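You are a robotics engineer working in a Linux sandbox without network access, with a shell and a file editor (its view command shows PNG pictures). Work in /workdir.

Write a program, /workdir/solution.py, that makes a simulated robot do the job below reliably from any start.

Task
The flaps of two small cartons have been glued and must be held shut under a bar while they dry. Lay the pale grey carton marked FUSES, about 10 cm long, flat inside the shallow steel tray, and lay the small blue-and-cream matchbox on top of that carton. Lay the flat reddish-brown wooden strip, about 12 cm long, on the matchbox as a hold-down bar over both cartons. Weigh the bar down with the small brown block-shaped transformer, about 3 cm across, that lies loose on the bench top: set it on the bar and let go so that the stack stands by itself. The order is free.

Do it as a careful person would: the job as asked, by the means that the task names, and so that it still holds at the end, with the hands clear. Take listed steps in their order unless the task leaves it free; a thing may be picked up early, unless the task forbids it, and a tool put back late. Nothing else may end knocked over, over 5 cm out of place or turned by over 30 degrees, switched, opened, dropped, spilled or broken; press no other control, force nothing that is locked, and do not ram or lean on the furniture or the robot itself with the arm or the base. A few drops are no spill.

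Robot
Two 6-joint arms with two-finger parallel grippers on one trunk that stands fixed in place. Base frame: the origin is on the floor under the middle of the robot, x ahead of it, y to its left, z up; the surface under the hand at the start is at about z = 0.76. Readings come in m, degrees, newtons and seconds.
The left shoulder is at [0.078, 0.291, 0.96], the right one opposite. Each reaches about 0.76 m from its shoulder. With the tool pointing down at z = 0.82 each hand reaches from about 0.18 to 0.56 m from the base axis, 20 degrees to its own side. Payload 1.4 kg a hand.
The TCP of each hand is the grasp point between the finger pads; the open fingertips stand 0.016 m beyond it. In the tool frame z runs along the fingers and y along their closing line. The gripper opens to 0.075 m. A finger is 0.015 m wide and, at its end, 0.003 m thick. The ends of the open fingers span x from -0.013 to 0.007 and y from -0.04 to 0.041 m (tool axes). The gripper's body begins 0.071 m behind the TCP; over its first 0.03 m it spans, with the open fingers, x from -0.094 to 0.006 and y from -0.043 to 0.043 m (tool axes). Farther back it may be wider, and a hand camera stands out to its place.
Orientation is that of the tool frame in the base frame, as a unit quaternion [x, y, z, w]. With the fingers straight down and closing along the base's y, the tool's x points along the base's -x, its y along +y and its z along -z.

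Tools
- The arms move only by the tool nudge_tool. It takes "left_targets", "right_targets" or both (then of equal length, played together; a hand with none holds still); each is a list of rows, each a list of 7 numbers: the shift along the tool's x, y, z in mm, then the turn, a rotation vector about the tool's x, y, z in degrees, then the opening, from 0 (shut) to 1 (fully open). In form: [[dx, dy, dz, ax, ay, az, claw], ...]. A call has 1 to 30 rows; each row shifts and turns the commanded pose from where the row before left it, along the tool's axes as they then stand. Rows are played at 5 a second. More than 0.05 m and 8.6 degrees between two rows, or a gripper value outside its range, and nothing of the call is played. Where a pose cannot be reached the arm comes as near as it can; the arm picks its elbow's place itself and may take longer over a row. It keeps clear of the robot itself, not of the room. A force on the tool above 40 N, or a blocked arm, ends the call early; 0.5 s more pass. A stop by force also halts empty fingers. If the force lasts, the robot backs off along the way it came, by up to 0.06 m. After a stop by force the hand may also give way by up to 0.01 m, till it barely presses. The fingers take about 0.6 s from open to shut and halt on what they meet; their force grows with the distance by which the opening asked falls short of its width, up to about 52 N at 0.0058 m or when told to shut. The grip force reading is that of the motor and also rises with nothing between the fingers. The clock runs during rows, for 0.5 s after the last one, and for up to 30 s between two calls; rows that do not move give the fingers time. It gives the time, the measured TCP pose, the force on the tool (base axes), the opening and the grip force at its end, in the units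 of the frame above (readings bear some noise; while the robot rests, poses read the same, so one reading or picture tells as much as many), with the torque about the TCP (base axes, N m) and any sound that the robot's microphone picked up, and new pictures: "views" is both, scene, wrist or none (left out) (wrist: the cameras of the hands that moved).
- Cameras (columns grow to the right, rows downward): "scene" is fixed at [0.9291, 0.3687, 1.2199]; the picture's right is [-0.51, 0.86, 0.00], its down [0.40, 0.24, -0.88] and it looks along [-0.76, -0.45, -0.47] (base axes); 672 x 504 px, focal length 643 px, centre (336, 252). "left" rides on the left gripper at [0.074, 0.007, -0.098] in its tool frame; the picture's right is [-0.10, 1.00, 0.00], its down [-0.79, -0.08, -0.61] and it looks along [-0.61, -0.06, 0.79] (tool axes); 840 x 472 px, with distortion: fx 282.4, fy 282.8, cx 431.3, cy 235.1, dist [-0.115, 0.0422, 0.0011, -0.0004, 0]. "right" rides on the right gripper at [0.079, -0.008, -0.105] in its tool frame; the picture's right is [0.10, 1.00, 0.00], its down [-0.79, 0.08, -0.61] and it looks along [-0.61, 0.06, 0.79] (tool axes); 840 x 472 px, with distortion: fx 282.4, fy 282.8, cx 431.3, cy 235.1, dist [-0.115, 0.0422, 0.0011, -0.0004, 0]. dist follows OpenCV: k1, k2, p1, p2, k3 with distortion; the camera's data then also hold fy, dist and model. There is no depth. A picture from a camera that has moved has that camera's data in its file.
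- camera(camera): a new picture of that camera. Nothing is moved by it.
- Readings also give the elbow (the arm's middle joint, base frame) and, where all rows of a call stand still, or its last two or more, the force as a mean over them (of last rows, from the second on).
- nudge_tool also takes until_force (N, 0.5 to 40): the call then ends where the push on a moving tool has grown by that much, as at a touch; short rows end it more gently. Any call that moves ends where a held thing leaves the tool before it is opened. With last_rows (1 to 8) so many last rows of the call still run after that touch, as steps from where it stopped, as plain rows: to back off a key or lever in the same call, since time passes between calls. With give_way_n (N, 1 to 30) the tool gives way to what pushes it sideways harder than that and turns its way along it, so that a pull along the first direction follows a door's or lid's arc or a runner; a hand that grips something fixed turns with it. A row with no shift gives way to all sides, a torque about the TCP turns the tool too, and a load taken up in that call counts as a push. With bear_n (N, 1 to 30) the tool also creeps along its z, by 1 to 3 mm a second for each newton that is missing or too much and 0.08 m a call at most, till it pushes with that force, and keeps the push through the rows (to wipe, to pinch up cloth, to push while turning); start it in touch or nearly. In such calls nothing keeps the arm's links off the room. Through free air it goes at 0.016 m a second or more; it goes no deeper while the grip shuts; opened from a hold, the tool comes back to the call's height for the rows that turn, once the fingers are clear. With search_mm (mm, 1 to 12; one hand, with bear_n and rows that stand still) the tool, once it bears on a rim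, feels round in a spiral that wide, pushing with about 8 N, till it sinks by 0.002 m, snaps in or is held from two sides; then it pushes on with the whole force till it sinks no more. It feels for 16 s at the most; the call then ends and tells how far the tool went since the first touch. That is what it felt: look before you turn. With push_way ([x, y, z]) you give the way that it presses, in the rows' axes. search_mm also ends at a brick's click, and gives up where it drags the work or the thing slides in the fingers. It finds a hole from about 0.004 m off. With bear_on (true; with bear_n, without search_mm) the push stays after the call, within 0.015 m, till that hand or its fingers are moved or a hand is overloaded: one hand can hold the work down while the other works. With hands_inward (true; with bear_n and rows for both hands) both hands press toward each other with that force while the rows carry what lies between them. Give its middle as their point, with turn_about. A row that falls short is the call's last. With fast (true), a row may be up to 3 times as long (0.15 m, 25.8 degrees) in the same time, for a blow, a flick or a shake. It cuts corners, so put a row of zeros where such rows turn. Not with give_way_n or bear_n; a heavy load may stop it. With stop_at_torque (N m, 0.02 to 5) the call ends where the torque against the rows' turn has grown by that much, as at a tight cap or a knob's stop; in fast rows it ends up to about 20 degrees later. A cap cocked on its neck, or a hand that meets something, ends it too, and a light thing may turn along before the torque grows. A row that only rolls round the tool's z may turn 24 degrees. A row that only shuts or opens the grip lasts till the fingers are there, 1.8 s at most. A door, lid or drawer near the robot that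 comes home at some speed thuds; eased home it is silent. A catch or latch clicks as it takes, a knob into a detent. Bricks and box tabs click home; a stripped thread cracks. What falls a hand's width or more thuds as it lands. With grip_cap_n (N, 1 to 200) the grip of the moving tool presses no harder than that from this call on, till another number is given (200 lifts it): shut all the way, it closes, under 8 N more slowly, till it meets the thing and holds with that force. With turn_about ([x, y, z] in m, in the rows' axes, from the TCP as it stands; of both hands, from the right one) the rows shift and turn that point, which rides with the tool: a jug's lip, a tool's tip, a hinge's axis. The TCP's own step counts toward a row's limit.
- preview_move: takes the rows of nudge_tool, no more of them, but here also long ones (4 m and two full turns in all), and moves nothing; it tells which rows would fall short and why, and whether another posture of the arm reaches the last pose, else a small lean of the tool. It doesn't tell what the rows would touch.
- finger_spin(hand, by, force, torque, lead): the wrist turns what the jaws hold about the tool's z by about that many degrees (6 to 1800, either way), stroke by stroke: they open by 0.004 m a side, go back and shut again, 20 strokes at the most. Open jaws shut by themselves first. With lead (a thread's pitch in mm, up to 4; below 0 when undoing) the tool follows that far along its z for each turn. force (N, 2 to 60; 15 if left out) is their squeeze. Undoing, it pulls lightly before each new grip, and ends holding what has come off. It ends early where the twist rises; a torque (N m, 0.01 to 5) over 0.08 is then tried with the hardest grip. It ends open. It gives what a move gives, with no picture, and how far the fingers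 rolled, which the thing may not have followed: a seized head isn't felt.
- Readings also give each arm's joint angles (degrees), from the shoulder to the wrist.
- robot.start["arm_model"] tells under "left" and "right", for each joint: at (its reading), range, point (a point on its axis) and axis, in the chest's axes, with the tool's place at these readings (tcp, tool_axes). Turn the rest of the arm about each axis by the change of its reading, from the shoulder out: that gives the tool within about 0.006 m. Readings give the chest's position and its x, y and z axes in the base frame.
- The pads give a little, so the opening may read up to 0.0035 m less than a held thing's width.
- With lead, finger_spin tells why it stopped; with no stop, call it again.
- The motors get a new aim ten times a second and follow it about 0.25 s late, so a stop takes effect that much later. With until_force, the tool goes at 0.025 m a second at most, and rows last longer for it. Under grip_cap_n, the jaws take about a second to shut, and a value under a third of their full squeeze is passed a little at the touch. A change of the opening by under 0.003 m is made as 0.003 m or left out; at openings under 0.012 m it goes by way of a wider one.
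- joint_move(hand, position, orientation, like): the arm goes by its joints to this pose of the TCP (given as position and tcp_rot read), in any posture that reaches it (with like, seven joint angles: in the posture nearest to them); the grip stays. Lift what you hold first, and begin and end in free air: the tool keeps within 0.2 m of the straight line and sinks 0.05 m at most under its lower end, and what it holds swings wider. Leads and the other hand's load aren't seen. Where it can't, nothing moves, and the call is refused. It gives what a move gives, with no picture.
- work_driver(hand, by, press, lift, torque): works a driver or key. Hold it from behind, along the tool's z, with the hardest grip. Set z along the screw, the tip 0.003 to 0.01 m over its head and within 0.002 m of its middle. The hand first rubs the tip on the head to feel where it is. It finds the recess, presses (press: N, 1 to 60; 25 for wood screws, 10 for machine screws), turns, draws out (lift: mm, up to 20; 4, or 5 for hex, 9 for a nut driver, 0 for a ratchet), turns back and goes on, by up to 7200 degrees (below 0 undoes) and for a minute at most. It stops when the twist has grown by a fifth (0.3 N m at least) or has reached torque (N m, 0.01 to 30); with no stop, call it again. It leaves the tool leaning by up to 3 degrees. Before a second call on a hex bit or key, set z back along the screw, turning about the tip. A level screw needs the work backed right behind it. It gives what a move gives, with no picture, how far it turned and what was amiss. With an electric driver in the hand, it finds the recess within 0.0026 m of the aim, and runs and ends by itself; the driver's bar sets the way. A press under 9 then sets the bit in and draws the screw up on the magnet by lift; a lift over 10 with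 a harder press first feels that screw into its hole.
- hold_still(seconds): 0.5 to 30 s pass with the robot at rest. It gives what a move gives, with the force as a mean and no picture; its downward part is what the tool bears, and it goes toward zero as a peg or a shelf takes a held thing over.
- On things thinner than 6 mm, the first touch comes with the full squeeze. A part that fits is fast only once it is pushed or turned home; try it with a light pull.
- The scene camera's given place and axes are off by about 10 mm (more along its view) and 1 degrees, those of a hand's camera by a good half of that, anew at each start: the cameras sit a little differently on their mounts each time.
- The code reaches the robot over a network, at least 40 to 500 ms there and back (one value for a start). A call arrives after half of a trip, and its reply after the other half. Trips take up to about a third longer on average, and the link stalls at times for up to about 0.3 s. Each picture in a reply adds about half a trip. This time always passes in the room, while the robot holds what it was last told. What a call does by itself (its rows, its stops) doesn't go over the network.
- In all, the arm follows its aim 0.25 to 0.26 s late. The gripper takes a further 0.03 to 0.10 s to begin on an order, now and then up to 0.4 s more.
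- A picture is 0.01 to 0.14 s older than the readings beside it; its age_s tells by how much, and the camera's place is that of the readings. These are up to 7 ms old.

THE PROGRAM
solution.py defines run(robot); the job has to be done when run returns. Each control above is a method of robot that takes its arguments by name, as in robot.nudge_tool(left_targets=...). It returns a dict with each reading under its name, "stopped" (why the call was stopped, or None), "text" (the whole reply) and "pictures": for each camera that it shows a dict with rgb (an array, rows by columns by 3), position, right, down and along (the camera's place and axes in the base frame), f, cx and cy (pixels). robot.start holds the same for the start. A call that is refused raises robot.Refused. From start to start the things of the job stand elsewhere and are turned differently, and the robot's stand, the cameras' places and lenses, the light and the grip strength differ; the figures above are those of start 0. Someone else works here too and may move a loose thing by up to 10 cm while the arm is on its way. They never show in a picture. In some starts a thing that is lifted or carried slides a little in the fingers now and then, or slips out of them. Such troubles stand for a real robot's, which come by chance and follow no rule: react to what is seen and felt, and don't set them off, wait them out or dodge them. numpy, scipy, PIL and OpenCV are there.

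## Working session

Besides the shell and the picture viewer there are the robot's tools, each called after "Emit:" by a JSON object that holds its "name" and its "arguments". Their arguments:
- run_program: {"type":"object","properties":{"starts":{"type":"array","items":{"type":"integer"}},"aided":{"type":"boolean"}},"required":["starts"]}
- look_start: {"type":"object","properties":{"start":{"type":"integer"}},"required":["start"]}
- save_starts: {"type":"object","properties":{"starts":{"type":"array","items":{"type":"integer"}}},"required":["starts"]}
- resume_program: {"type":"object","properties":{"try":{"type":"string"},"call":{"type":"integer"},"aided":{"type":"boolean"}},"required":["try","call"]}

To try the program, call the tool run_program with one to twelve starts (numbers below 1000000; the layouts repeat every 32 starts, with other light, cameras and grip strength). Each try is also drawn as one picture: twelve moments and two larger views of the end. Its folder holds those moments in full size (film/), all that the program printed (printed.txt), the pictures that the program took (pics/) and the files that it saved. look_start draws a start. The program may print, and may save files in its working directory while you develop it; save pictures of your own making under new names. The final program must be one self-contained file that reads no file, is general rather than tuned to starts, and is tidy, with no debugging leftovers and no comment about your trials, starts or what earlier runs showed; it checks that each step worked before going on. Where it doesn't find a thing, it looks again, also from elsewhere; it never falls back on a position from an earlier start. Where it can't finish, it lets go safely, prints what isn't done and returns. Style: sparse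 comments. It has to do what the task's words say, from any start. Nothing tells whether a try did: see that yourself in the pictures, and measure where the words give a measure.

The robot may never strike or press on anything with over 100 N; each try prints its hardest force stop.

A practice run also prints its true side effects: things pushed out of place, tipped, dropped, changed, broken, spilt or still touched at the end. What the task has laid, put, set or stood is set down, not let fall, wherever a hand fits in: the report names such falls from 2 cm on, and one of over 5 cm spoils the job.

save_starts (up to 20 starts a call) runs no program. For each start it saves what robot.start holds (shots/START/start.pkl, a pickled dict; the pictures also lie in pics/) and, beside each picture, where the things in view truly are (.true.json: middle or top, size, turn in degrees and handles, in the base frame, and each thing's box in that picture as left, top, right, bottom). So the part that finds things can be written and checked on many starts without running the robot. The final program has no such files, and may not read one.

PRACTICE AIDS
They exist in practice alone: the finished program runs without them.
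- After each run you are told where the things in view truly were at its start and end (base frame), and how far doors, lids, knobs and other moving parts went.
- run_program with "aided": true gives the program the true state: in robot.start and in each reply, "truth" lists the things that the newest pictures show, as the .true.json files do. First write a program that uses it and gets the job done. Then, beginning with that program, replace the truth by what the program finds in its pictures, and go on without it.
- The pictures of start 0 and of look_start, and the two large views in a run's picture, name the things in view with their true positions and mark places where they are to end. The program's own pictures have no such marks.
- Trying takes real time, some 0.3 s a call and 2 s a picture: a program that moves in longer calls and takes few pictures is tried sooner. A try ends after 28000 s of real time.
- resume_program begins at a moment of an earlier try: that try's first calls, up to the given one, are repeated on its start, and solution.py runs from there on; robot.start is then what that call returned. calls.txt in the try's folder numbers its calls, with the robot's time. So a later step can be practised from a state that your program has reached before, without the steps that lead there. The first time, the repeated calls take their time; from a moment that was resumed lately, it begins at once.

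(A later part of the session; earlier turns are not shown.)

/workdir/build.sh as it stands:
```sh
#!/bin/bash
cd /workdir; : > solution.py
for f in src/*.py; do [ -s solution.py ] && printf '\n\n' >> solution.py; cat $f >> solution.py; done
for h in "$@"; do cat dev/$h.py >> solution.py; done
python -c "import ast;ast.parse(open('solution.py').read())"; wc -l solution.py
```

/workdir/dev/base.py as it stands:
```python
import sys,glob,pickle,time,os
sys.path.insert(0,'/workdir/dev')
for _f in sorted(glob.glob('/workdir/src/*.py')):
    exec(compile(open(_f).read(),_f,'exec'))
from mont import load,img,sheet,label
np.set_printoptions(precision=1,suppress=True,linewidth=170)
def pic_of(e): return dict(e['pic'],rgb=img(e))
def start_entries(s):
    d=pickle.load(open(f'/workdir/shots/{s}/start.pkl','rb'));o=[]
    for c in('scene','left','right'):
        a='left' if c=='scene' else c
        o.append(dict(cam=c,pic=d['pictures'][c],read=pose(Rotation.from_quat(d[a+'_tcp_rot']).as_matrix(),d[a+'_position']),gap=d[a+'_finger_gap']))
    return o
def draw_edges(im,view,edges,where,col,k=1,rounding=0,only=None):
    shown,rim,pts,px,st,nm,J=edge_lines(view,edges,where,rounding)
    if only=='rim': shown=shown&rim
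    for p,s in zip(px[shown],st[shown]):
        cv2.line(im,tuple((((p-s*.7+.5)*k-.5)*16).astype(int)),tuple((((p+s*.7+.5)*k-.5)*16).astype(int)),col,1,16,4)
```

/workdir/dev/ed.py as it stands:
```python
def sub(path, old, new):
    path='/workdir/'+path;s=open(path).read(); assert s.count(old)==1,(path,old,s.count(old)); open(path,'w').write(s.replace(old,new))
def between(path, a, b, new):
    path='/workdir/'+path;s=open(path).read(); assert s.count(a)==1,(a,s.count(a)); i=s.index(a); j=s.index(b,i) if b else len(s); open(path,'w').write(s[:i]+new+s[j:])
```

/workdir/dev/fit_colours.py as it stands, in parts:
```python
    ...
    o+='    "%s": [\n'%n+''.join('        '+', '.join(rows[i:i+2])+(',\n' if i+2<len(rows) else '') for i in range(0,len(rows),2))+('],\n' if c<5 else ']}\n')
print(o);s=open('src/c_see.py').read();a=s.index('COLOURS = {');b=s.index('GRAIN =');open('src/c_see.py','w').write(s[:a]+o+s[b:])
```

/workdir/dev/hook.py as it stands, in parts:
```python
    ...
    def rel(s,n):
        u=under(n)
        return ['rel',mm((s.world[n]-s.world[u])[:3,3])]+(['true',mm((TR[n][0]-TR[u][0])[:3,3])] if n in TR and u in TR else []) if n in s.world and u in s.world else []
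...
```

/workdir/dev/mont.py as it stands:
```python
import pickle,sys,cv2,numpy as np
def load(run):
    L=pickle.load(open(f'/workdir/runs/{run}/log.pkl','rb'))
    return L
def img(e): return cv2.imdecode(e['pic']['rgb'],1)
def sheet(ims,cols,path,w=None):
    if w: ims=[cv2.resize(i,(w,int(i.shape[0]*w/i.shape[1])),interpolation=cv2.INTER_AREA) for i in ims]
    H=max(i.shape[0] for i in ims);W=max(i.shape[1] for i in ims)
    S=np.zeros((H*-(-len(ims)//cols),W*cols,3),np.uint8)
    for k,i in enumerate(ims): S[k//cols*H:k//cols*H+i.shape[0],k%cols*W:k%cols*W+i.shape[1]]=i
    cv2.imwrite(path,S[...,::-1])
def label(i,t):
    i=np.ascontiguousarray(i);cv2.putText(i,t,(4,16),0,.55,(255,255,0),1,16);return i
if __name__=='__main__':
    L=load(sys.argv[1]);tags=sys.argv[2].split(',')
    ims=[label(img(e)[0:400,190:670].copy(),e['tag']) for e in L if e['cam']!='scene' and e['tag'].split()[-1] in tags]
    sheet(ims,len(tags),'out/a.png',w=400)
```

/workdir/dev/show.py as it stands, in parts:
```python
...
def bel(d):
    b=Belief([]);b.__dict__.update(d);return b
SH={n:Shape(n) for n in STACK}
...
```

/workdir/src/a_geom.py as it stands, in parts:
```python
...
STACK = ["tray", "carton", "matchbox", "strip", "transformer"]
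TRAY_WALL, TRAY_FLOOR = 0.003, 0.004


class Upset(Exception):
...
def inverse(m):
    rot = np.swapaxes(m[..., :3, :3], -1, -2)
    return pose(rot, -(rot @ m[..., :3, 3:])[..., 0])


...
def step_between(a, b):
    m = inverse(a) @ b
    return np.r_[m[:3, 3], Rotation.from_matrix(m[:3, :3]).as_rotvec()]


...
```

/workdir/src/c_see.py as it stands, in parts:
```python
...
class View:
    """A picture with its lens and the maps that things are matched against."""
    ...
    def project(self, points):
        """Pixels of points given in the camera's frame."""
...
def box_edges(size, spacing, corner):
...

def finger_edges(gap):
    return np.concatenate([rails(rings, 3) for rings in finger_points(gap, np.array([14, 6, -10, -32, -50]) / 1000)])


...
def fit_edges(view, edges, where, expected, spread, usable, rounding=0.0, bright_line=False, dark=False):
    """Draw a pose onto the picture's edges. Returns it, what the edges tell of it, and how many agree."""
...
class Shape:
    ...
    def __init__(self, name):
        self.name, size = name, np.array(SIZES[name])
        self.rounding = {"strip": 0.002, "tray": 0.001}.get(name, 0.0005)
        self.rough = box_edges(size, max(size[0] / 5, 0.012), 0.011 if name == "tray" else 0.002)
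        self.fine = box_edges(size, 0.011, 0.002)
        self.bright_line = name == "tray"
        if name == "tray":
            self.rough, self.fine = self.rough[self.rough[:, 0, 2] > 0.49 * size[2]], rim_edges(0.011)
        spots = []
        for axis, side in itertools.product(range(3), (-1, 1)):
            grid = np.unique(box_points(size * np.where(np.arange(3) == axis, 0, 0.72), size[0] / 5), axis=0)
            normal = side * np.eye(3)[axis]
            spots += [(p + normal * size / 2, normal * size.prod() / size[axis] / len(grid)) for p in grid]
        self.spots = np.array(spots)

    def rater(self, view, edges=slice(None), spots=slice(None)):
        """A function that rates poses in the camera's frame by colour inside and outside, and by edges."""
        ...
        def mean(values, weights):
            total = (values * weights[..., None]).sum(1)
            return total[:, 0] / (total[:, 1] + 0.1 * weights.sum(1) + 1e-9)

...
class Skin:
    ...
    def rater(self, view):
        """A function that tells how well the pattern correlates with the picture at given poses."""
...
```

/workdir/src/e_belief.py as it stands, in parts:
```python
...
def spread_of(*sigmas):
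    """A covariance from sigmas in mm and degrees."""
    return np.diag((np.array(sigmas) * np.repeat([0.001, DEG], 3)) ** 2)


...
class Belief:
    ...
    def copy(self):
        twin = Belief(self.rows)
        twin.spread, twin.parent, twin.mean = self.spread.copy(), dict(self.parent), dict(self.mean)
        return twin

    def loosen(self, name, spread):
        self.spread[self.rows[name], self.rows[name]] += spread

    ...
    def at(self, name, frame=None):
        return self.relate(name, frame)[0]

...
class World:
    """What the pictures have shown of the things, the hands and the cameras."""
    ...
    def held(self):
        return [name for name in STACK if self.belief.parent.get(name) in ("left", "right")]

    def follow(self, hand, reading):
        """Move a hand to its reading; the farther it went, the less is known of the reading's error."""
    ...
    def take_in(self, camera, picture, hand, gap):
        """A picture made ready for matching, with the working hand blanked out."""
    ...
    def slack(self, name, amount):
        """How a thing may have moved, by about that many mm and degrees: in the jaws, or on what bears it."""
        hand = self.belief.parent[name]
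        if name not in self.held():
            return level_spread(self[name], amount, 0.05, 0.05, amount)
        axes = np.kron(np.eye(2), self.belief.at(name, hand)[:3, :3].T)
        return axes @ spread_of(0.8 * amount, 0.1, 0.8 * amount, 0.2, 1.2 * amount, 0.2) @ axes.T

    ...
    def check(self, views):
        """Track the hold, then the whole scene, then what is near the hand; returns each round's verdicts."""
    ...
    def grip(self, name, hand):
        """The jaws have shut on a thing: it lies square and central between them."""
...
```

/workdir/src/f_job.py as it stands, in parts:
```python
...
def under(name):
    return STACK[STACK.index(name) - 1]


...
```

```bash
cd /workdir && ./build.sh && cd dev && export OMP_NUM_THREADS=1 OPENBLAS_NUM_THREADS=1 && cat show.py && cat > t_hold2.py <<'EOF'
from show import *
import multiprocessing as mp
def one(run):
    L=load(run);o=run;i=0
    S=[]
    old=World.sight
    def sight(s,view,name,expected,spread,tries=1200):
        r=old(s,view,name,expected,spread,tries)
        if name in s.held() and view.frame==s.skin.frame:
            pat=s.skin.rater(view);rel=inverse(s.belief.at(s.belief.parent[name],view.frame))
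            S.append('%.2f(p%.2f,%s)'%(r.merit,pat(r.where[None])[0],((rel@r.where-rel@expected)[:3,3]*1e3).round().astype(int)))
            if len(S)==1: S.insert(0,'p0 %.2f'%pat(expected[None])[0])
        return r
    World.sight=sight
    while i<len(L):
        e=L[i];held=[n for n in STACK if e['belief']['parent'].get(n) in('left','right')]
        if not held: i+=2;continue
        n=held[0];hand=e['hand'];p=L[i-2]
        W=World();W.belief=bel(p['belief']).copy();W.finger_fits.update({'left':9,'right':9});W.casts[hand]=list(p['casts'][:-1]);W.casts['scene']=list(L[i-1]['casts'])
        W.take_in(hand,pic_of(p),hand,p['gap']);W.belief=bel(L[i-1]['after']).copy();W.grip(n,hand);p0=W.belief.mean[n];k=0
        while i<len(L) and L[i]['belief']['parent'].get(n)==hand:
            if k<7 and n in NAMES:
                W.follow(hand,L[i]['read']);vs=[W.take_in(x['cam'],pic_of(x),hand,x['gap']) for x in L[i:i+2]]
                S.clear();f=W.check(vs)[0][0];T=L[i]['T'];u=under(n)
                err=lambda B:((B.at(n)-B.at(u))-(T[n][0]-T[u][0]))[:3,3]*1e3
                o+='\n  %s %d e%s %s'%(n[:5],i,err(W.belief).round(),' '.join(S[:1]+S[2:]))
            i+=2;k+=1
    World.sight=old
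    return o
NAMES=sys.argv[1].split(',')
with mp.Pool(2) as P:
    for o in P.map(one,sys.argv[2:],1): print(o)
EOF
python t_hold2.py transformer 015_start8 015_start9
```

```text
1619 solution.py
# python show.py RUN i,j,k [zoom] : beliefs over pictures (red before, green after)
from base import *
def bel(d):
    b=Belief([]);b.__dict__.update(d);return b
SH={n:Shape(n) for n in STACK}
def render(e,k=2,w=420,h=300,before=True,focus=None,raw=False):
    im=img(e);v=View(pic_of(e));cam=e['cam']+' camera'
    A=bel(e.get('after',e['belief']));B=bel(e['belief'])
    if focus is None and e['cam']!='scene': c=v.project(A.at(e['cam'],cam)[:3,3]+A.at(e['cam'],cam)[:3,2]*.02)
    else: c=v.project(A.at(focus or 'tray',cam)[:3,3])
    x0=int(np.clip(c[0]-w/2,0,im.shape[1]-w));y0=int(np.clip(c[1]-h/2,0,im.shape[0]-h))
    im=cv2.resize(im,None,fx=k,fy=k,interpolation=cv2.INTER_CUBIC)
    for b,col in ([(B,(255,60,60))] if before else [])+[(A,(0,255,0))]:
        for n in STACK:
            if n in b.mean and not raw and b.at(n,cam)[2,3]>.03: draw_edges(im,v,SH[n].fine,b.at(n,cam),col,k)
    return im[int(y0*k):int((y0+h)*k),int(x0*k):int((x0+w)*k)].copy()
if __name__=='__main__':
    L=load(sys.argv[1]);ids=[int(i) for i in sys.argv[2].split(',')];k=float(sys.argv[3]) if len(sys.argv)>3 else 2
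    o=sys.argv[4] if len(sys.argv)>4 else ''
    w,h=int(640/k),int(480/k)
    sheet([label(render(L[i],k,w,h,before='b' in o,raw='r' in o,focus=sys.argv[5] if len(sys.argv)>5 else None),'%d %s'%(i,L[i]['tag'])) for i in ids],min(len(ids),2 if len(ids)<5 else 3),'/workdir/out/a.png')
015_start8
  trans 114 e[ 5. -2. -1.] p0 0.41 2.31(p0.51,[1 0 1]) 2.30(p0.50,[1 0 1])
  trans 116 e[ 6.  0. -0.] p0 0.44 2.12(p0.67,[1 0 0]) 2.26(p0.68,[1 0 0])
  trans 118 e[ 2. -1. -0.] p0 0.61 2.00(p0.52,[0 0 0]) 2.20(p0.63,[0 0 1])
  trans 120 e[ 2. -1. -1.] p0 0.66 2.10(p0.67,[0 0 1]) 2.16(p0.67,[-1  0  2])
  trans 122 e[10. -7. -5.] p0 0.61 1.93(p0.60,[0 0 1]) 2.14(p0.66,[-6  0  9])
  trans 124 e[10. -6. -6.] p0 0.65 1.83(p0.68,[0 0 1]) 1.91(p0.44,[ 8  0 -9])
  trans 136 e[ 3. -1.  1.] p0 0.44 1.48(p0.29,[-1  0 -1]) 1.54(p0.38,[-5  0  4])
  trans 138 e[ 4. -3.  1.] p0 0.31 1.68(p0.32,[0 0 1]) 1.73(p0.32,[-1  0  2])
  trans 140 e[  5.  -5. -10.] p0 0.21 1.26(p0.21,[0 0 0]) 1.80(p-0.03,[3 0 8])
  trans 142 e[ 7. -6. -9.] p0 0.07 1.67(p0.09,[-1  0  0]) 1.21(p0.25,[-3  0 -4])
  trans 144 e[-1.  0. -3.] p0 0.10 1.38(p0.10,[0 0 0]) 1.22(p0.20,[-4  0 -3]) 1.22(p0.20,[-4  0 -3])
015_start9
  trans 116 e[ 1.  0. -1.] p0 0.75 2.79(p0.73,[0 0 0]) 2.79(p0.73,[0 0 1])
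  trans 118 e[ 2. -2.  1.] p0 0.72 2.65(p0.72,[-1  0  0]) 2.71(p0.72,[-1  0  1])
  trans 120 e[ 2. -1. -0.] p0 0.73 2.44(p0.80,[0 0 1]) 2.51(p0.80,[0 0 2])
  trans 122 e[ 2. -2.  1.] p0 0.77 2.53(p0.77,[-1  0  0]) 2.53(p0.73,[-1  0 -1])
  trans 124 e[ 1. -2.  0.] p0 0.74 2.31(p0.78,[0 0 1]) 2.44(p0.78,[0 0 1])
```

```bash
cd /workdir/dev && export OMP_NUM_THREADS=1 OPENBLAS_NUM_THREADS=1 && cat zoom.py base.py && cat > t_tr.py <<'EOF'
from show import *
import glob,os
ims=[]
for run in ['010_start1','010_start2','010_start3','010_start4','014_start11','014_start13','014_start14','014_start19','014_start8','015_start6','015_start8','015_start9']:
    L=load(run)
    idx=[i for i,e in enumerate(L) if e['cam']!='scene' and e['belief']['parent'].get('transformer') in('left','right')]
    if not idx: continue
    for i in (idx[0]-4,idx[0]+4):
        e=L[i];v=View(pic_of(e));A=bel(e.get('after',e['belief']));c=v.project(A.at('transformer',e['cam']+' camera')[:3,3])
        im=img(e);x,y=int(c[0]),int(c[1]);p=np.pad(im,((60,60),(60,60),(0,0)))[y:y+120,x:x+120]
        p=(255*(p/255.)**0.6).astype(np.uint8)
        ims.append(label(cv2.resize(p,None,fx=2.5,fy=2.5,interpolation=cv2.INTER_CUBIC),run+' %d'%i))
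sheet(ims,6,'/workdir/out/a.png')
EOF
python t_tr.py
```

```text
import sys;sys.path.insert(0,'/workdir/dev')
from show import *
L=load(sys.argv[1]);n=sys.argv[3];ims=[];k=5
for i in map(int,sys.argv[2].split(',')):
    e=L[i];v=View(pic_of(e));cam=e['cam']+' camera';A=bel(e['after']);B=bel(e['belief']);c=v.project(A.at(n,cam)[:3,3]).astype(int)
    im=(255*(img(e)/255.)**.5).astype(np.uint8);im=cv2.resize(im,None,fx=k,fy=k,interpolation=cv2.INTER_CUBIC)
    for b,col in((B,(255,60,60)),(A,(0,255,0))): draw_edges(im,v,SH[n].fine,b.at(n,cam),col,k)
    ims.append(label(im[(c[1]-45)*k:(c[1]+45)*k,(c[0]-48)*k:(c[0]+48)*k].copy(),str(i)))
sheet(ims,4,'/workdir/out/a.png')
import sys,glob,pickle,time,os
sys.path.insert(0,'/workdir/dev')
for _f in sorted(glob.glob('/workdir/src/*.py')):
    exec(compile(open(_f).read(),_f,'exec'))
from mont import load,img,sheet,label
np.set_printoptions(precision=1,suppress=True,linewidth=170)
def pic_of(e): return dict(e['pic'],rgb=img(e))
def start_entries(s):
    d=pickle.load(open(f'/workdir/shots/{s}/start.pkl','rb'));o=[]
    for c in('scene','left','right'):
        a='left' if c=='scene' else c
        o.append(dict(cam=c,pic=d['pictures'][c],read=pose(Rotation.from_quat(d[a+'_tcp_rot']).as_matrix(),d[a+'_position']),gap=d[a+'_finger_gap']))
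    return o
def draw_edges(im,view,edges,where,col,k=1,rounding=0,only=None):
    shown,rim,pts,px,st,nm,J=edge_lines(view,edges,where,rounding)
    if only=='rim': shown=shown&rim
    for p,s in zip(px[shown],st[shown]):
        cv2.line(im,tuple((((p-s*.7+.5)*k-.5)*16).astype(int)),tuple((((p+s*.7+.5)*k-.5)*16).astype(int)),col,1,16,4)
```

View /workdir/out/a.png

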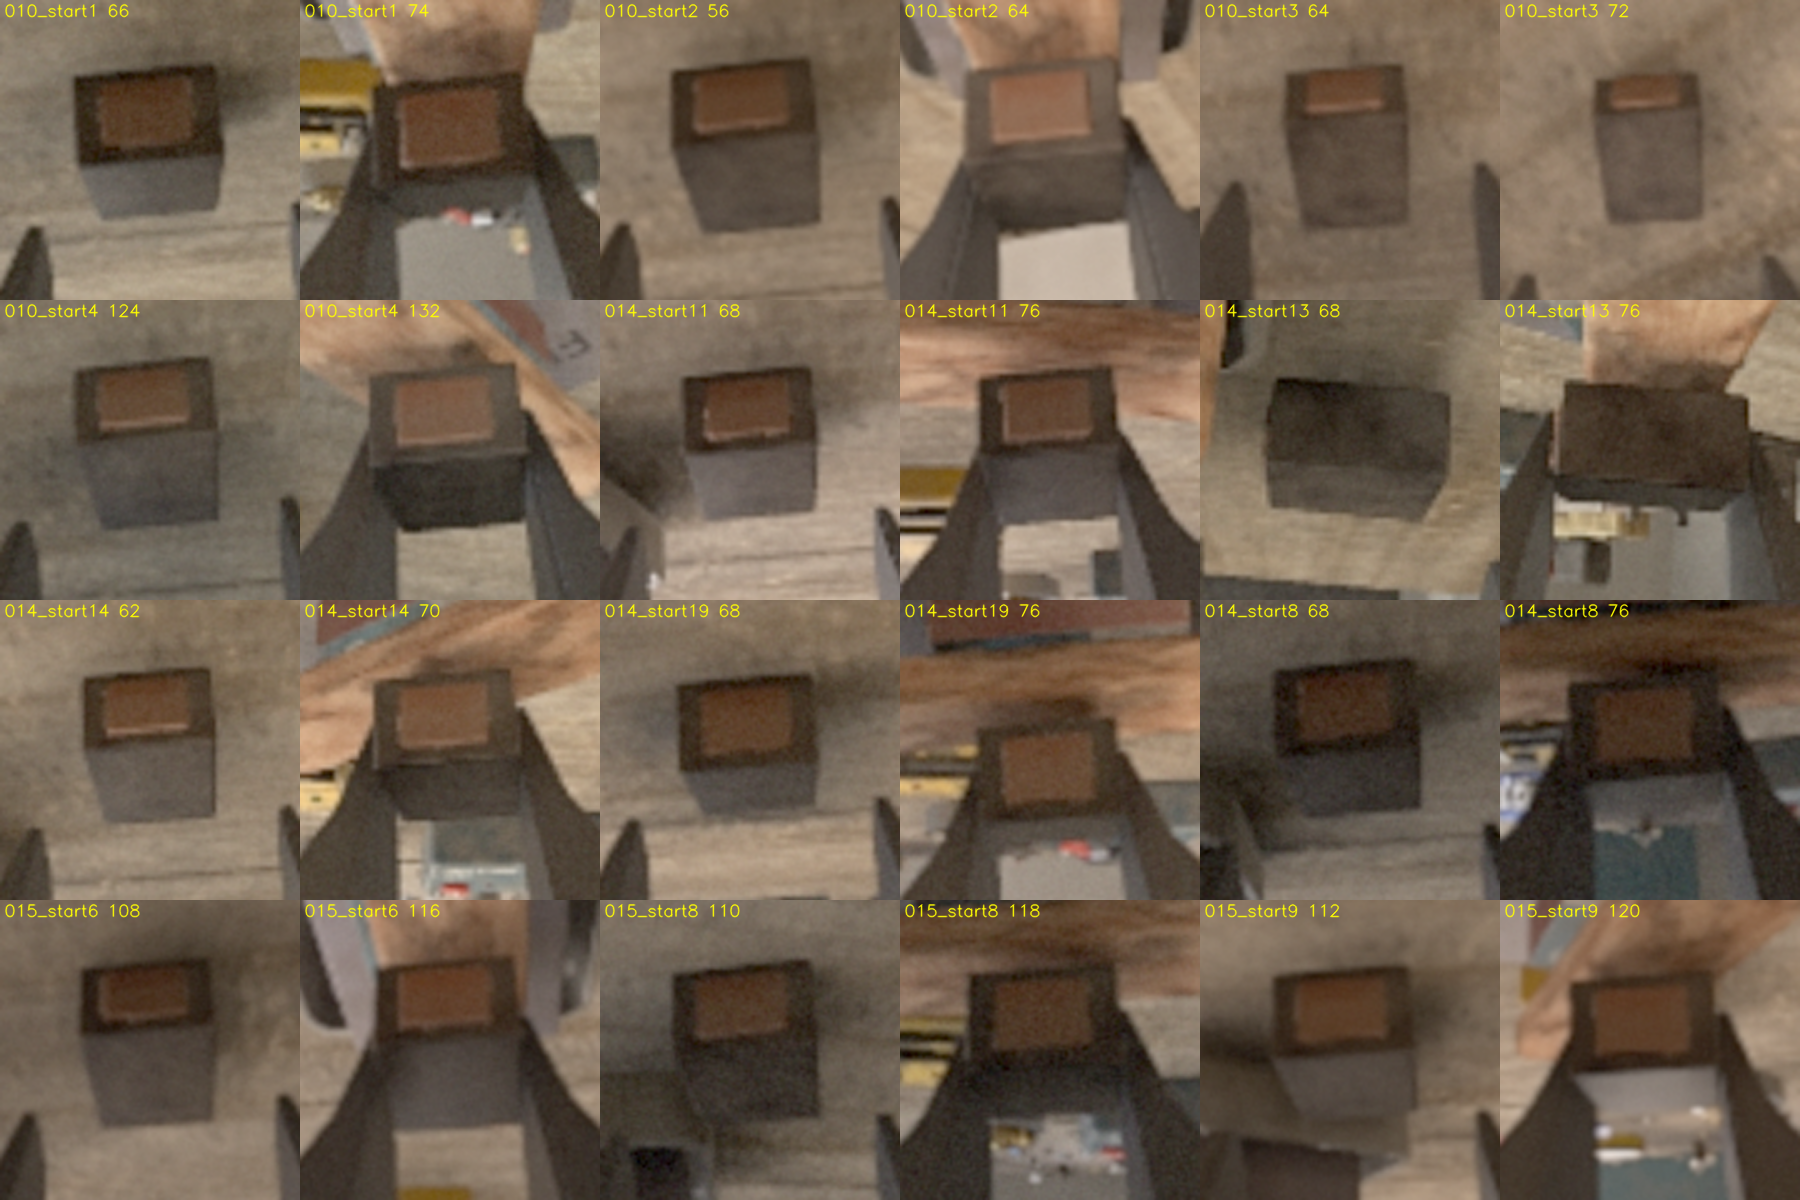

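```bash
cd /workdir/dev && export OMP_NUM_THREADS=1 OPENBLAS_NUM_THREADS=1 && cat > t_tr2.py <<'EOF'
from show import *
import glob,os
D=[]
for run in ['010_start1','010_start2','010_start3','010_start4','014_start11','014_start13','014_start14','014_start19','014_start8','015_start6','015_start8','015_start9']:
    L=load(run)
    for i,e in enumerate(L):
        if e['cam']=='scene' or 'after' not in e: continue
        A=bel(e['after'])
        if 'transformer' not in A.mean or A.parent['transformer'] in('left','right'): continue
        w=A.at('transformer',e['cam']+' camera')
        if np.linalg.norm(w[:3,3])>.24 or 'transformer' not in e.get('found',[[]])[0]: continue
        D.append((run,i,e,w,A))
print(len(D))
# joint fit of core length, patch size over all views
def model(p):
    L,W,H,pw,ph,px,pz=p
    E=[box_edges((L,W,H),0.007,0.002)]
    for s in(-1,1):
        n=np.array([s,0,0.])
        for t in(-1,1):
            for u in(-.5,0,.5):
                E.append(np.array([[[s*px,t*pw/2,pz+u*ph*.55],[0,0,ph*.14],n,n],[[s*px,u*pw*.55,pz+t*ph/2],[0,pw*.14,0],n,n]]))
    return np.concatenate(E)
V=[(View(pic_of(e)),w) for _,_,e,w,_ in D]
def score(p):
    ed=model(p);o=[]
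    for v,w in V:
        sp=spread_of(2,2,2,2,2,2)
        r=fit_edges(v,ed,w,w,sp,lambda q:np.ones(len(q),bool),0.0003)
        r=fit_edges(v,ed,r[0],w,sp,lambda q:np.ones(len(q),bool),0.0003)
        o.append(r[3])
    return np.mean(o)
p=np.array([.034,.026,.018,.017,.0125,.0175,0]);b=score(p);print(b)
for st in(.001,.0005,.00025):
    for it in range(2):
        for k in (0,2,3,4,5,6):
            for s in(-1,1):
                q=p.copy();q[k]+=s*st;c=score(q)
                if c>b: p,b=q,c;break
    print((p*1e3).round(2).tolist(),b)
EOF
time python t_tr2.py
```

```text
121
0.6131592111370244
[34.0, 26.0, 17.0, 17.0, 13.5, 17.5, 0.0] 0.6687988183852487
[34.0, 26.0, 17.0, 17.0, 14.5, 17.5, -0.5] 0.687386420801711
[33.75, 26.0, 17.0, 16.75, 14.75, 17.5, -0.5] 0.6914418529065283
real	1m44.211s
user	1m42.524s
sys	0m1.628s
```

```bash
cd /workdir/dev && export OMP_NUM_THREADS=1 OPENBLAS_NUM_THREADS=1 && PYTHONPATH=. python - <<'EOF'
from ed import *
sub('src/c_see.py','''def finger_edges(gap):''','''def transformer_edges(spacing):
    """The transformer's core, and the coil that shows at both its ends."""
    coil = box_edges(COIL, spacing, 0.001)
    coil = coil[np.abs(coil[:, 0, 0]) > 0.49 * COIL[0]]
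    coil[:, 2] = coil[:, 3] = np.sign(coil[:, 0]) * [1, 0, 0]
    return np.concatenate([box_edges(CORE, spacing, 0.002), coil])


def finger_edges(gap):''')
sub('src/c_see.py','''        spots = []
        for axis, side''','''        elif name == "transformer":
            self.rough, self.fine = transformer_edges(0.012), transformer_edges(0.009)
        spots = []
        for axis, side''')
sub('src/a_geom.py','''TRAY_WALL, TRAY_FLOOR = 0.003, 0.004
''','''TRAY_WALL, TRAY_FLOOR = 0.003, 0.004
CORE, COIL = (0.034, 0.026, 0.0178), (0.036, 0.0175, 0.0145)
''')
EOF
cat > t_tr3.py <<'EOF'
from show import *
ims=[];W=World()
for run in ['010_start1','010_start2','010_start3','010_start4','014_start11','014_start13','014_start14','014_start19','014_start8','015_start6','015_start8','015_start9']:
    L=load(run)
    idx=[i for i,e in enumerate(L) if e['cam']!='scene' and e['belief']['parent'].get('transformer') in('left','right')]
    if not idx: continue
    i=idx[0]-2
    e=L[i];W.belief=bel(e['belief']).copy();W.finger_fits.update({'left':9,'right':9});W.casts[e['hand']]=list(e['casts'][:-1])
    v=W.take_in(e['cam'],pic_of(e),e['hand'],e['gap']);w=bel(e['after']).at('transformer',v.frame);c=v.project(w[:3,3])
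    s=W.sight(v,'transformer',w,spread_of(3,3,3,3,3,3))
    k=5;im=cv2.resize((255*(img(e)/255.)**.6).astype(np.uint8),None,fx=k,fy=k,interpolation=cv2.INTER_CUBIC)
    draw_edges(im,v,SH['transformer'].fine,s.where,(0,255,0),k,.0005)
    x,y=c.astype(int)
    ims.append(label(im[(y-45)*k:(y+45)*k,(x-45)*k:(x+45)*k].copy(),'%s %.2f %s'%(run,s.merit,(step_between(w,s.where)[:3]*1e3).round(1))))
sheet(ims,4,'/workdir/out/a.png')
EOF
python t_tr3.py
```

```text
(no output)
```

View /workdir/out/a.png

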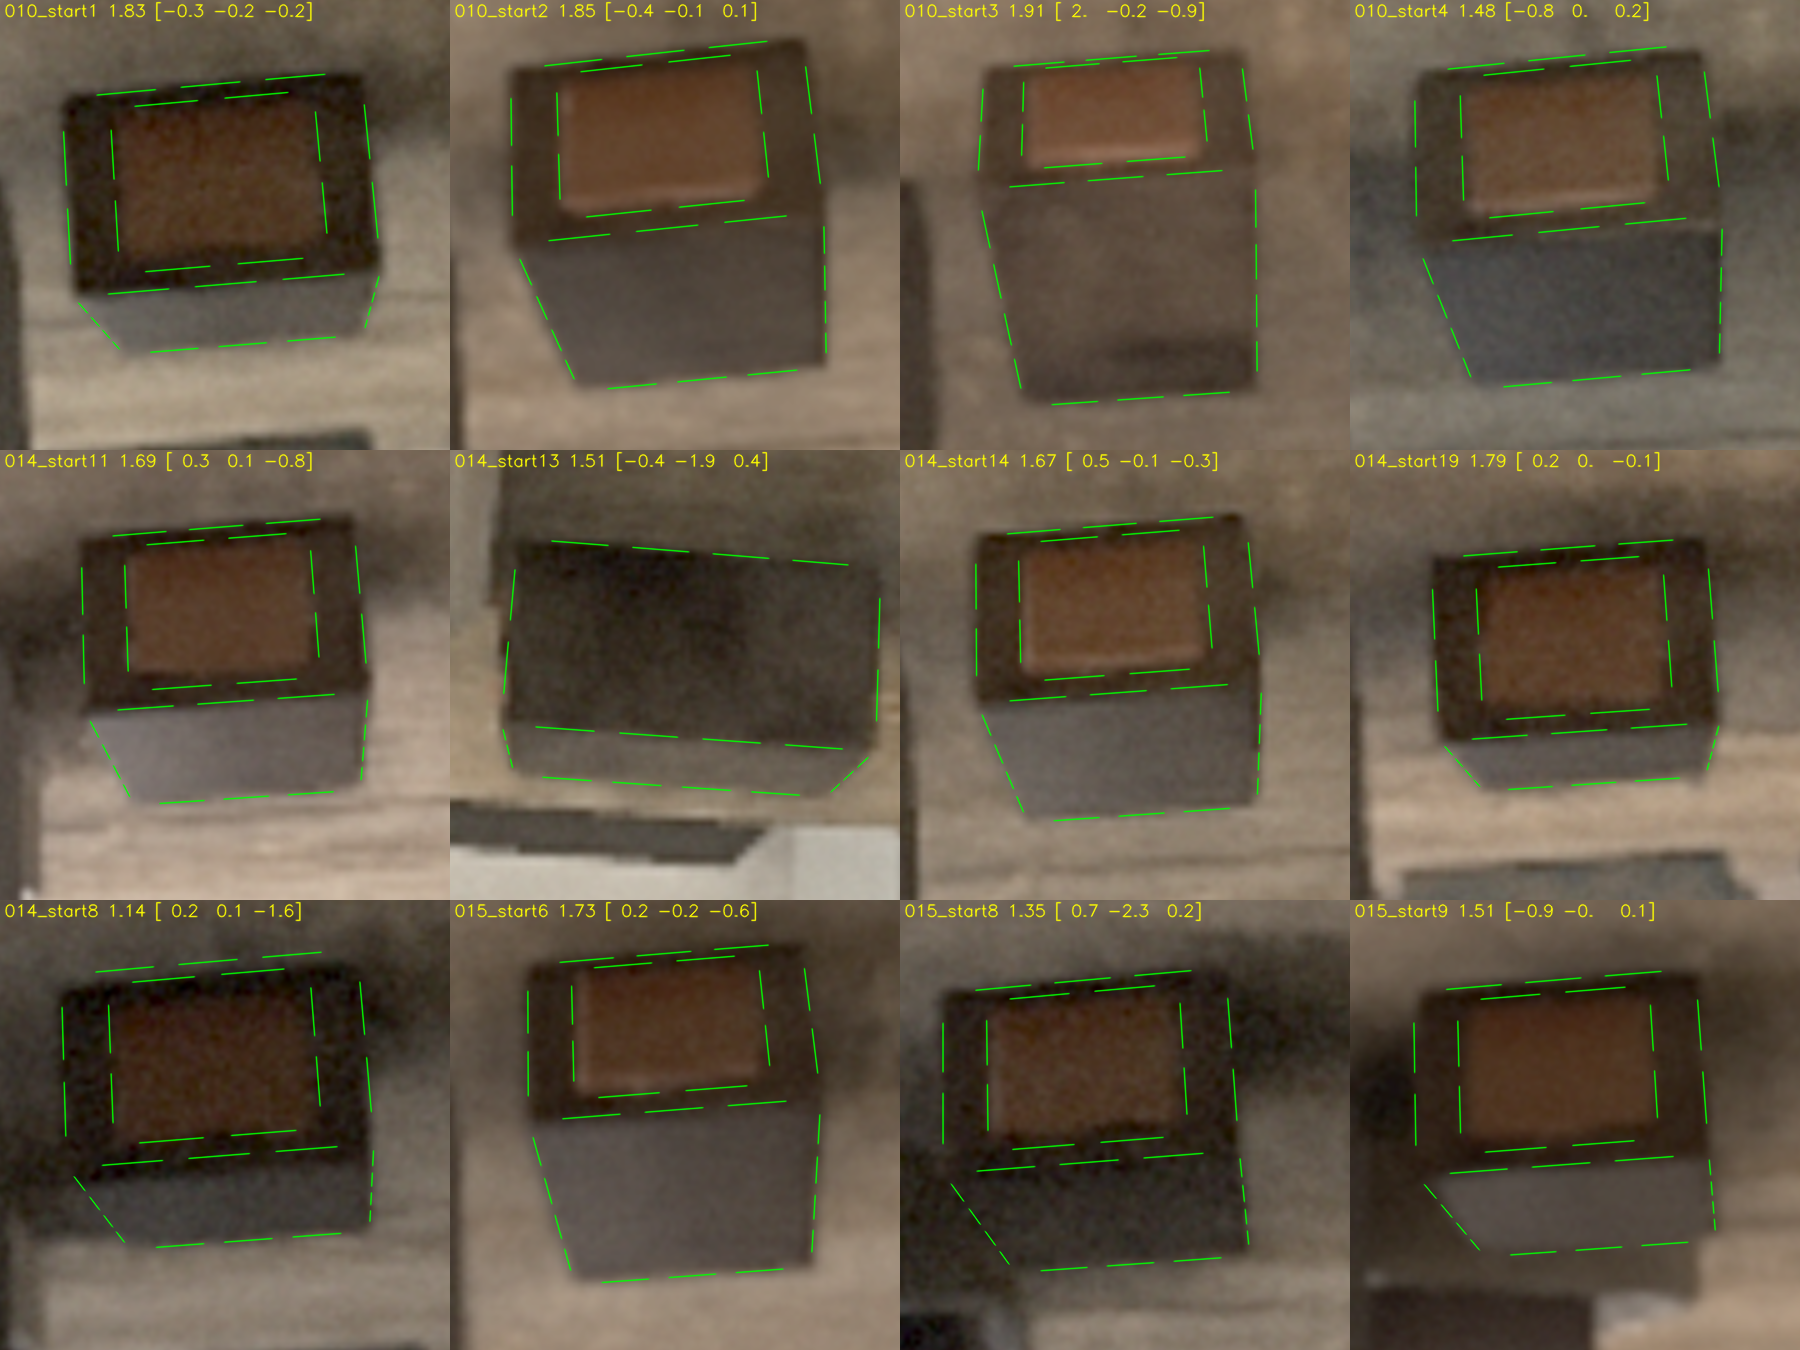

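```bash
cd /workdir/dev && export OMP_NUM_THREADS=1 OPENBLAS_NUM_THREADS=1 && PYTHONPATH=. python - <<'EOF'
from ed import *
sub('src/a_geom.py','''CORE, COIL = (0.034, 0.026, 0.0178), (0.036, 0.0175, 0.0145)''','''CORE, COIL = (0.0335, 0.026, 0.018), (0.036, 0.0168, 0.0128)''')
EOF
python t_tr3.py
```

```text
(no output)
```

View /workdir/out/a.png

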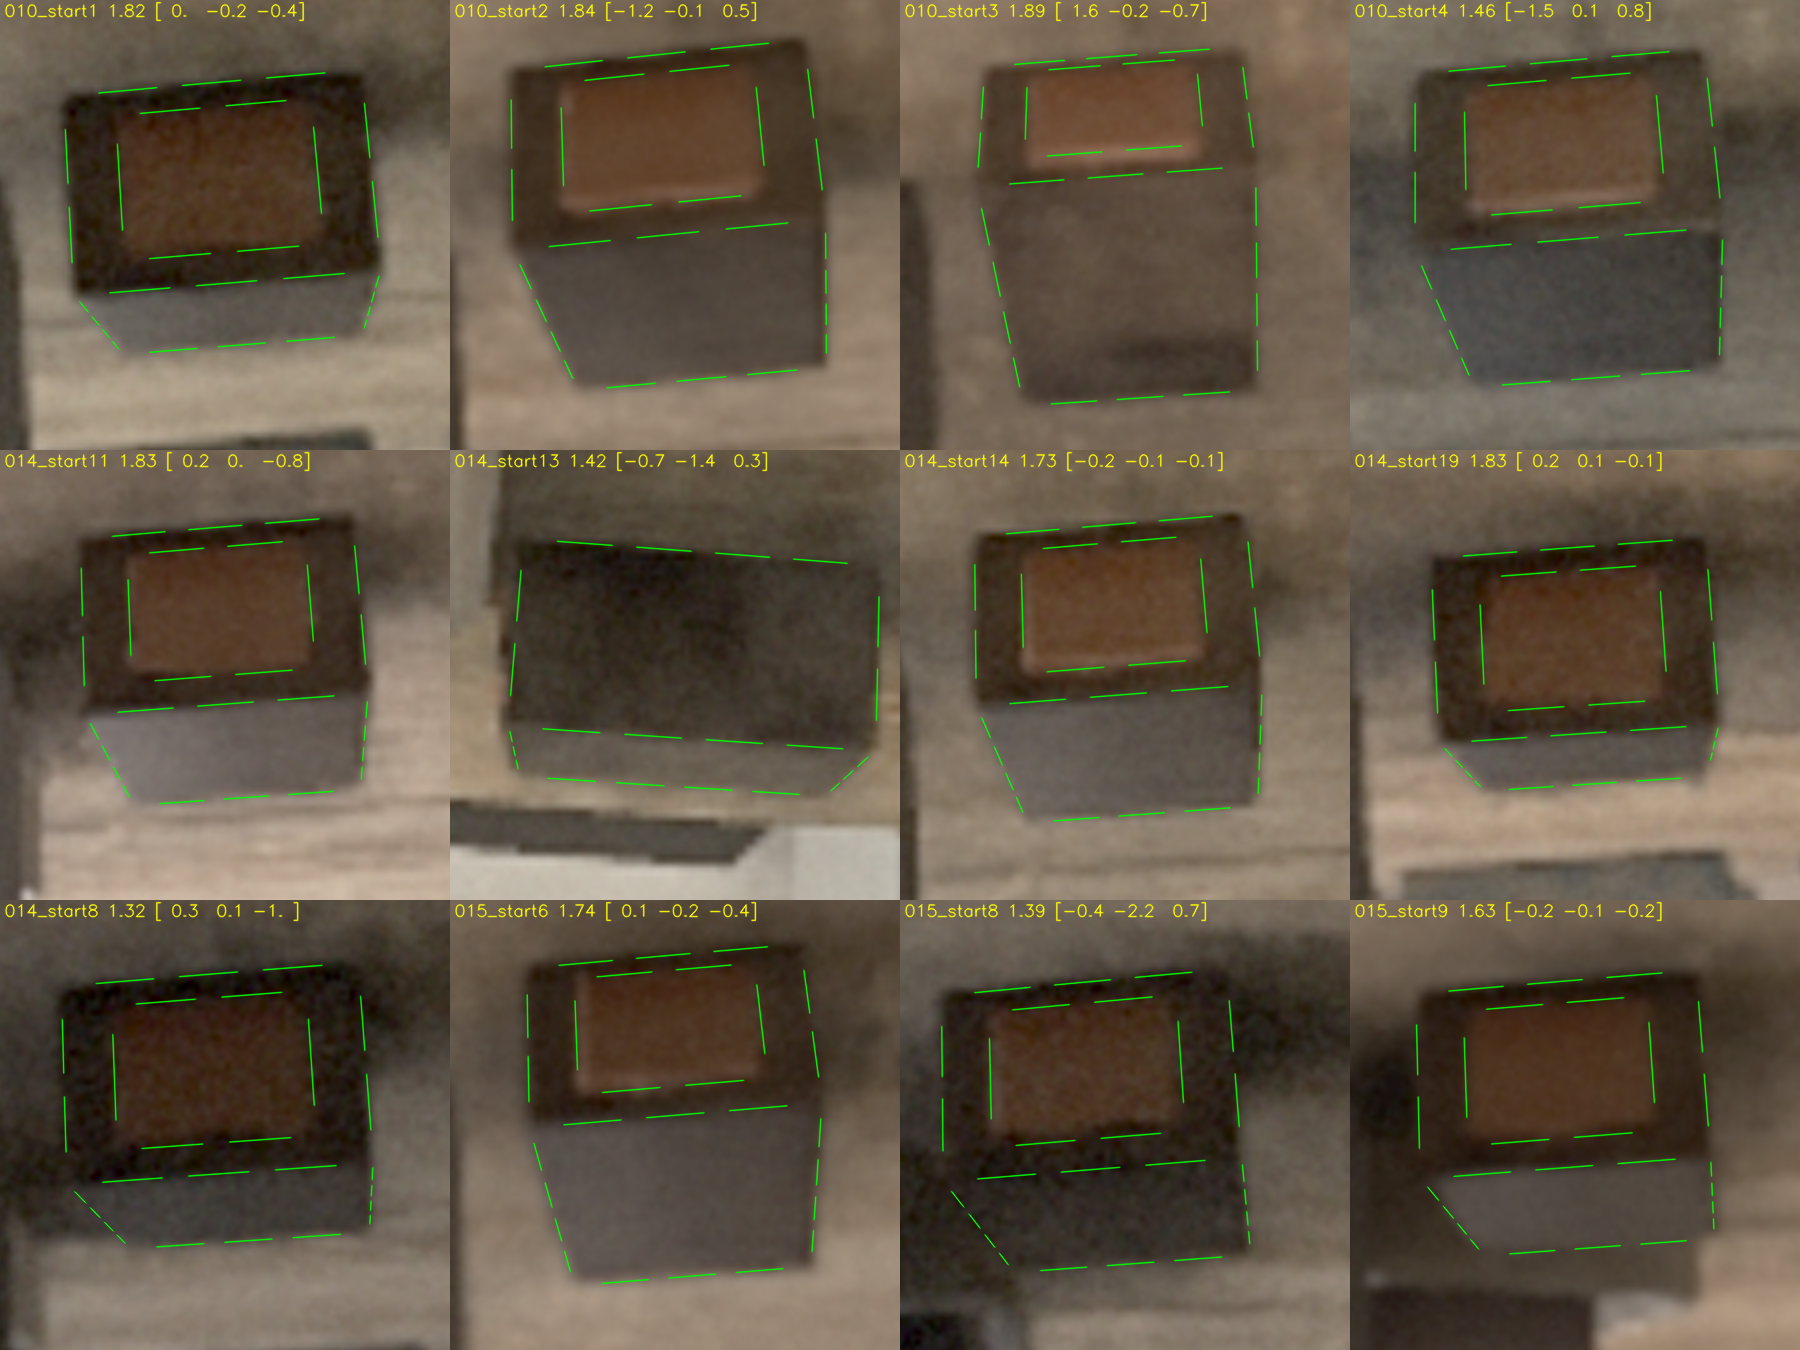

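```bash
cd /workdir/dev && export OMP_NUM_THREADS=1 OPENBLAS_NUM_THREADS=1 && PYTHONPATH=. python - <<'EOF'
from ed import *
sub('dev/t_hold.py','''W.take_in(hand,pic_of(p),hand,p['gap']);W.belief=bel(L[i-1]['after']).copy();W.grip(n,hand)''','''W.belief=bel(L[i-1]['after']).copy();W.belief.loosen(n,W.slack(n,1.5));W.check([W.take_in(x['cam'],pic_of(x),hand,x['gap']) for x in L[i-2:i]]);W.grip(n,hand)''')
EOF
R="010_start1 010_start2 010_start3 010_start4 014_start11 014_start13 014_start14 014_start19 014_start5 014_start6 014_start8 015_start6 015_start8 015_start9"; echo $R > runs.txt; time python t_hold.py $R
```

```text
010_start1
010_start2 trans:62 e10(11) 
010_start3
010_start4 strip:72 e14(2)  strip:74 e23(2) 
014_start11 carto:14 e4(4) 
014_start13
014_start14
014_start19
014_start5
014_start6
014_start8
015_start6 trans:120 e4(5)
015_start8 trans:116 e4(8)  trans:138 e4(5)  trans:140 e6(2)  trans:142 e5(3) 
015_start9 carto:30 e4(19)
[[ 1.2  1.7  2.5  3.8]
 [ 1.7  3.   8.  13.3]] [15.6 29.4]
real	5m13.088s
user	10m2.705s
sys	0m2.157s
```

```bash
cd /workdir/dev && export OMP_NUM_THREADS=1 OPENBLAS_NUM_THREADS=1 && PYTHONPATH=. python - <<'EOF'
from ed import *
sub('dev/t_hold2.py','''W.take_in(hand,pic_of(p),hand,p['gap']);W.belief=bel(L[i-1]['after']).copy();W.grip(n,hand)''','''W.belief=bel(L[i-1]['after']).copy();W.belief.loosen(n,W.slack(n,1.5));W.check([W.take_in(x['cam'],pic_of(x),hand,x['gap']) for x in L[i-2:i]]);W.grip(n,hand)''')
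sub('dev/t_hold2.py','''if k<7 and n in NAMES''','''if k<7 and n in NAMES''')
EOF
python t_hold2.py strip,transformer 010_start4 010_start2; python show.py 010_start4 66,68,70,72,74,73 1.5 b strip
```

```text
010_start4
  strip 70 e[-1. -0.  0.] p0 0.79 3.29(p0.81,[0 0 0]) 3.29(p0.81,[0 0 0])
  strip 72 e[11.  4.  7.] p0 0.67 2.93(p0.68,[ 0  0 -1]) 2.93(p0.68,[ 1  0 -1])
  strip 74 e[17. -6. 13.] p0 0.59 2.78(p0.61,[-1  0  0]) 2.79(p0.61,[-1  0  0])
  strip 76 e[1. 0. 1.] p0 0.66 2.99(p0.69,[0 0 0]) 2.99(p0.69,[0 0 0])
  strip 78 e[ 1. -0.  1.] p0 0.69 2.90(p0.68,[0 0 0]) 2.90(p0.68,[0 0 0])
  strip 80 e[1. 0. 1.] p0 0.69 2.89(p0.68,[0 0 0]) 2.89(p0.68,[0 0 0])
  strip 82 e[1. 0. 0.] p0 0.68 2.87(p0.68,[0 0 1]) 2.89(p0.67,[0 0 1])
  trans 128 e[-2.  3. -1.] p0 0.81 2.48(p0.86,[ 2  0 -1]) 2.49(p0.86,[ 2  0 -2])
  trans 130 e[1. 1. 1.] p0 0.78 2.65(p0.78,[0 0 0]) 2.66(p0.78,[0 0 0])
  trans 132 e[ 0.  1. -0.] p0 0.76 2.60(p0.77,[0 0 0]) 2.61(p0.77,[0 0 0])
  trans 134 e[1. 1. 0.] p0 0.76 2.70(p0.77,[0 0 0]) 2.72(p0.78,[-1  0  1])
  trans 136 e[1. 1. 0.] p0 0.78 2.76(p0.78,[0 0 0]) 2.77(p0.78,[0 0 1])
  trans 138 e[ 0. -1.  0.] p0 0.79 2.58(p0.79,[0 0 0]) 2.58(p0.79,[-1  0  2])
010_start2
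  strip 42 e[ 2. -1.  1.] p0 0.74 3.35(p0.84,[ 3  0 -1]) 3.36(p0.84,[ 3  0 -1])
  strip 44 e[1. 0. 1.] p0 0.60 2.74(p0.60,[0 0 0]) 2.74(p0.60,[0 0 0])
  strip 46 e[-0. -0.  0.] p0 0.61 2.76(p0.61,[0 0 0]) 2.77(p0.61,[0 0 0])
  strip 48 e[-0. -0. -0.] p0 0.63 2.75(p0.61,[0 0 1]) 2.76(p0.61,[0 0 1])
  strip 50 e[-0. -0. -0.] p0 0.63 2.74(p0.62,[0 0 0]) 2.73(p0.62,[0 0 1])
  trans 60 e[ 2. -1. -1.] p0 0.86 2.86(p0.87,[ 1  0 -1]) 2.88(p0.87,[ 1  0 -1])
  trans 62 e[ 9.  4. -2.] p0 0.75 2.95(p0.79,[ 0  0 -1]) 2.99(p0.79,[ 1  0 -1])
  trans 64 e[ 2. -1. -2.] p0 0.79 2.81(p0.79,[ 0  0 -1]) 2.82(p0.79,[ 1  0 -1])
  trans 66 e[ 1. -1. -0.] p0 0.80 2.91(p0.80,[0 0 0]) 2.92(p0.80,[ 1  0 -1])
  trans 68 e[ 0.  0. -1.] p0 0.81 2.80(p0.81,[0 0 0]) 2.82(p0.81,[0 0 1])
```

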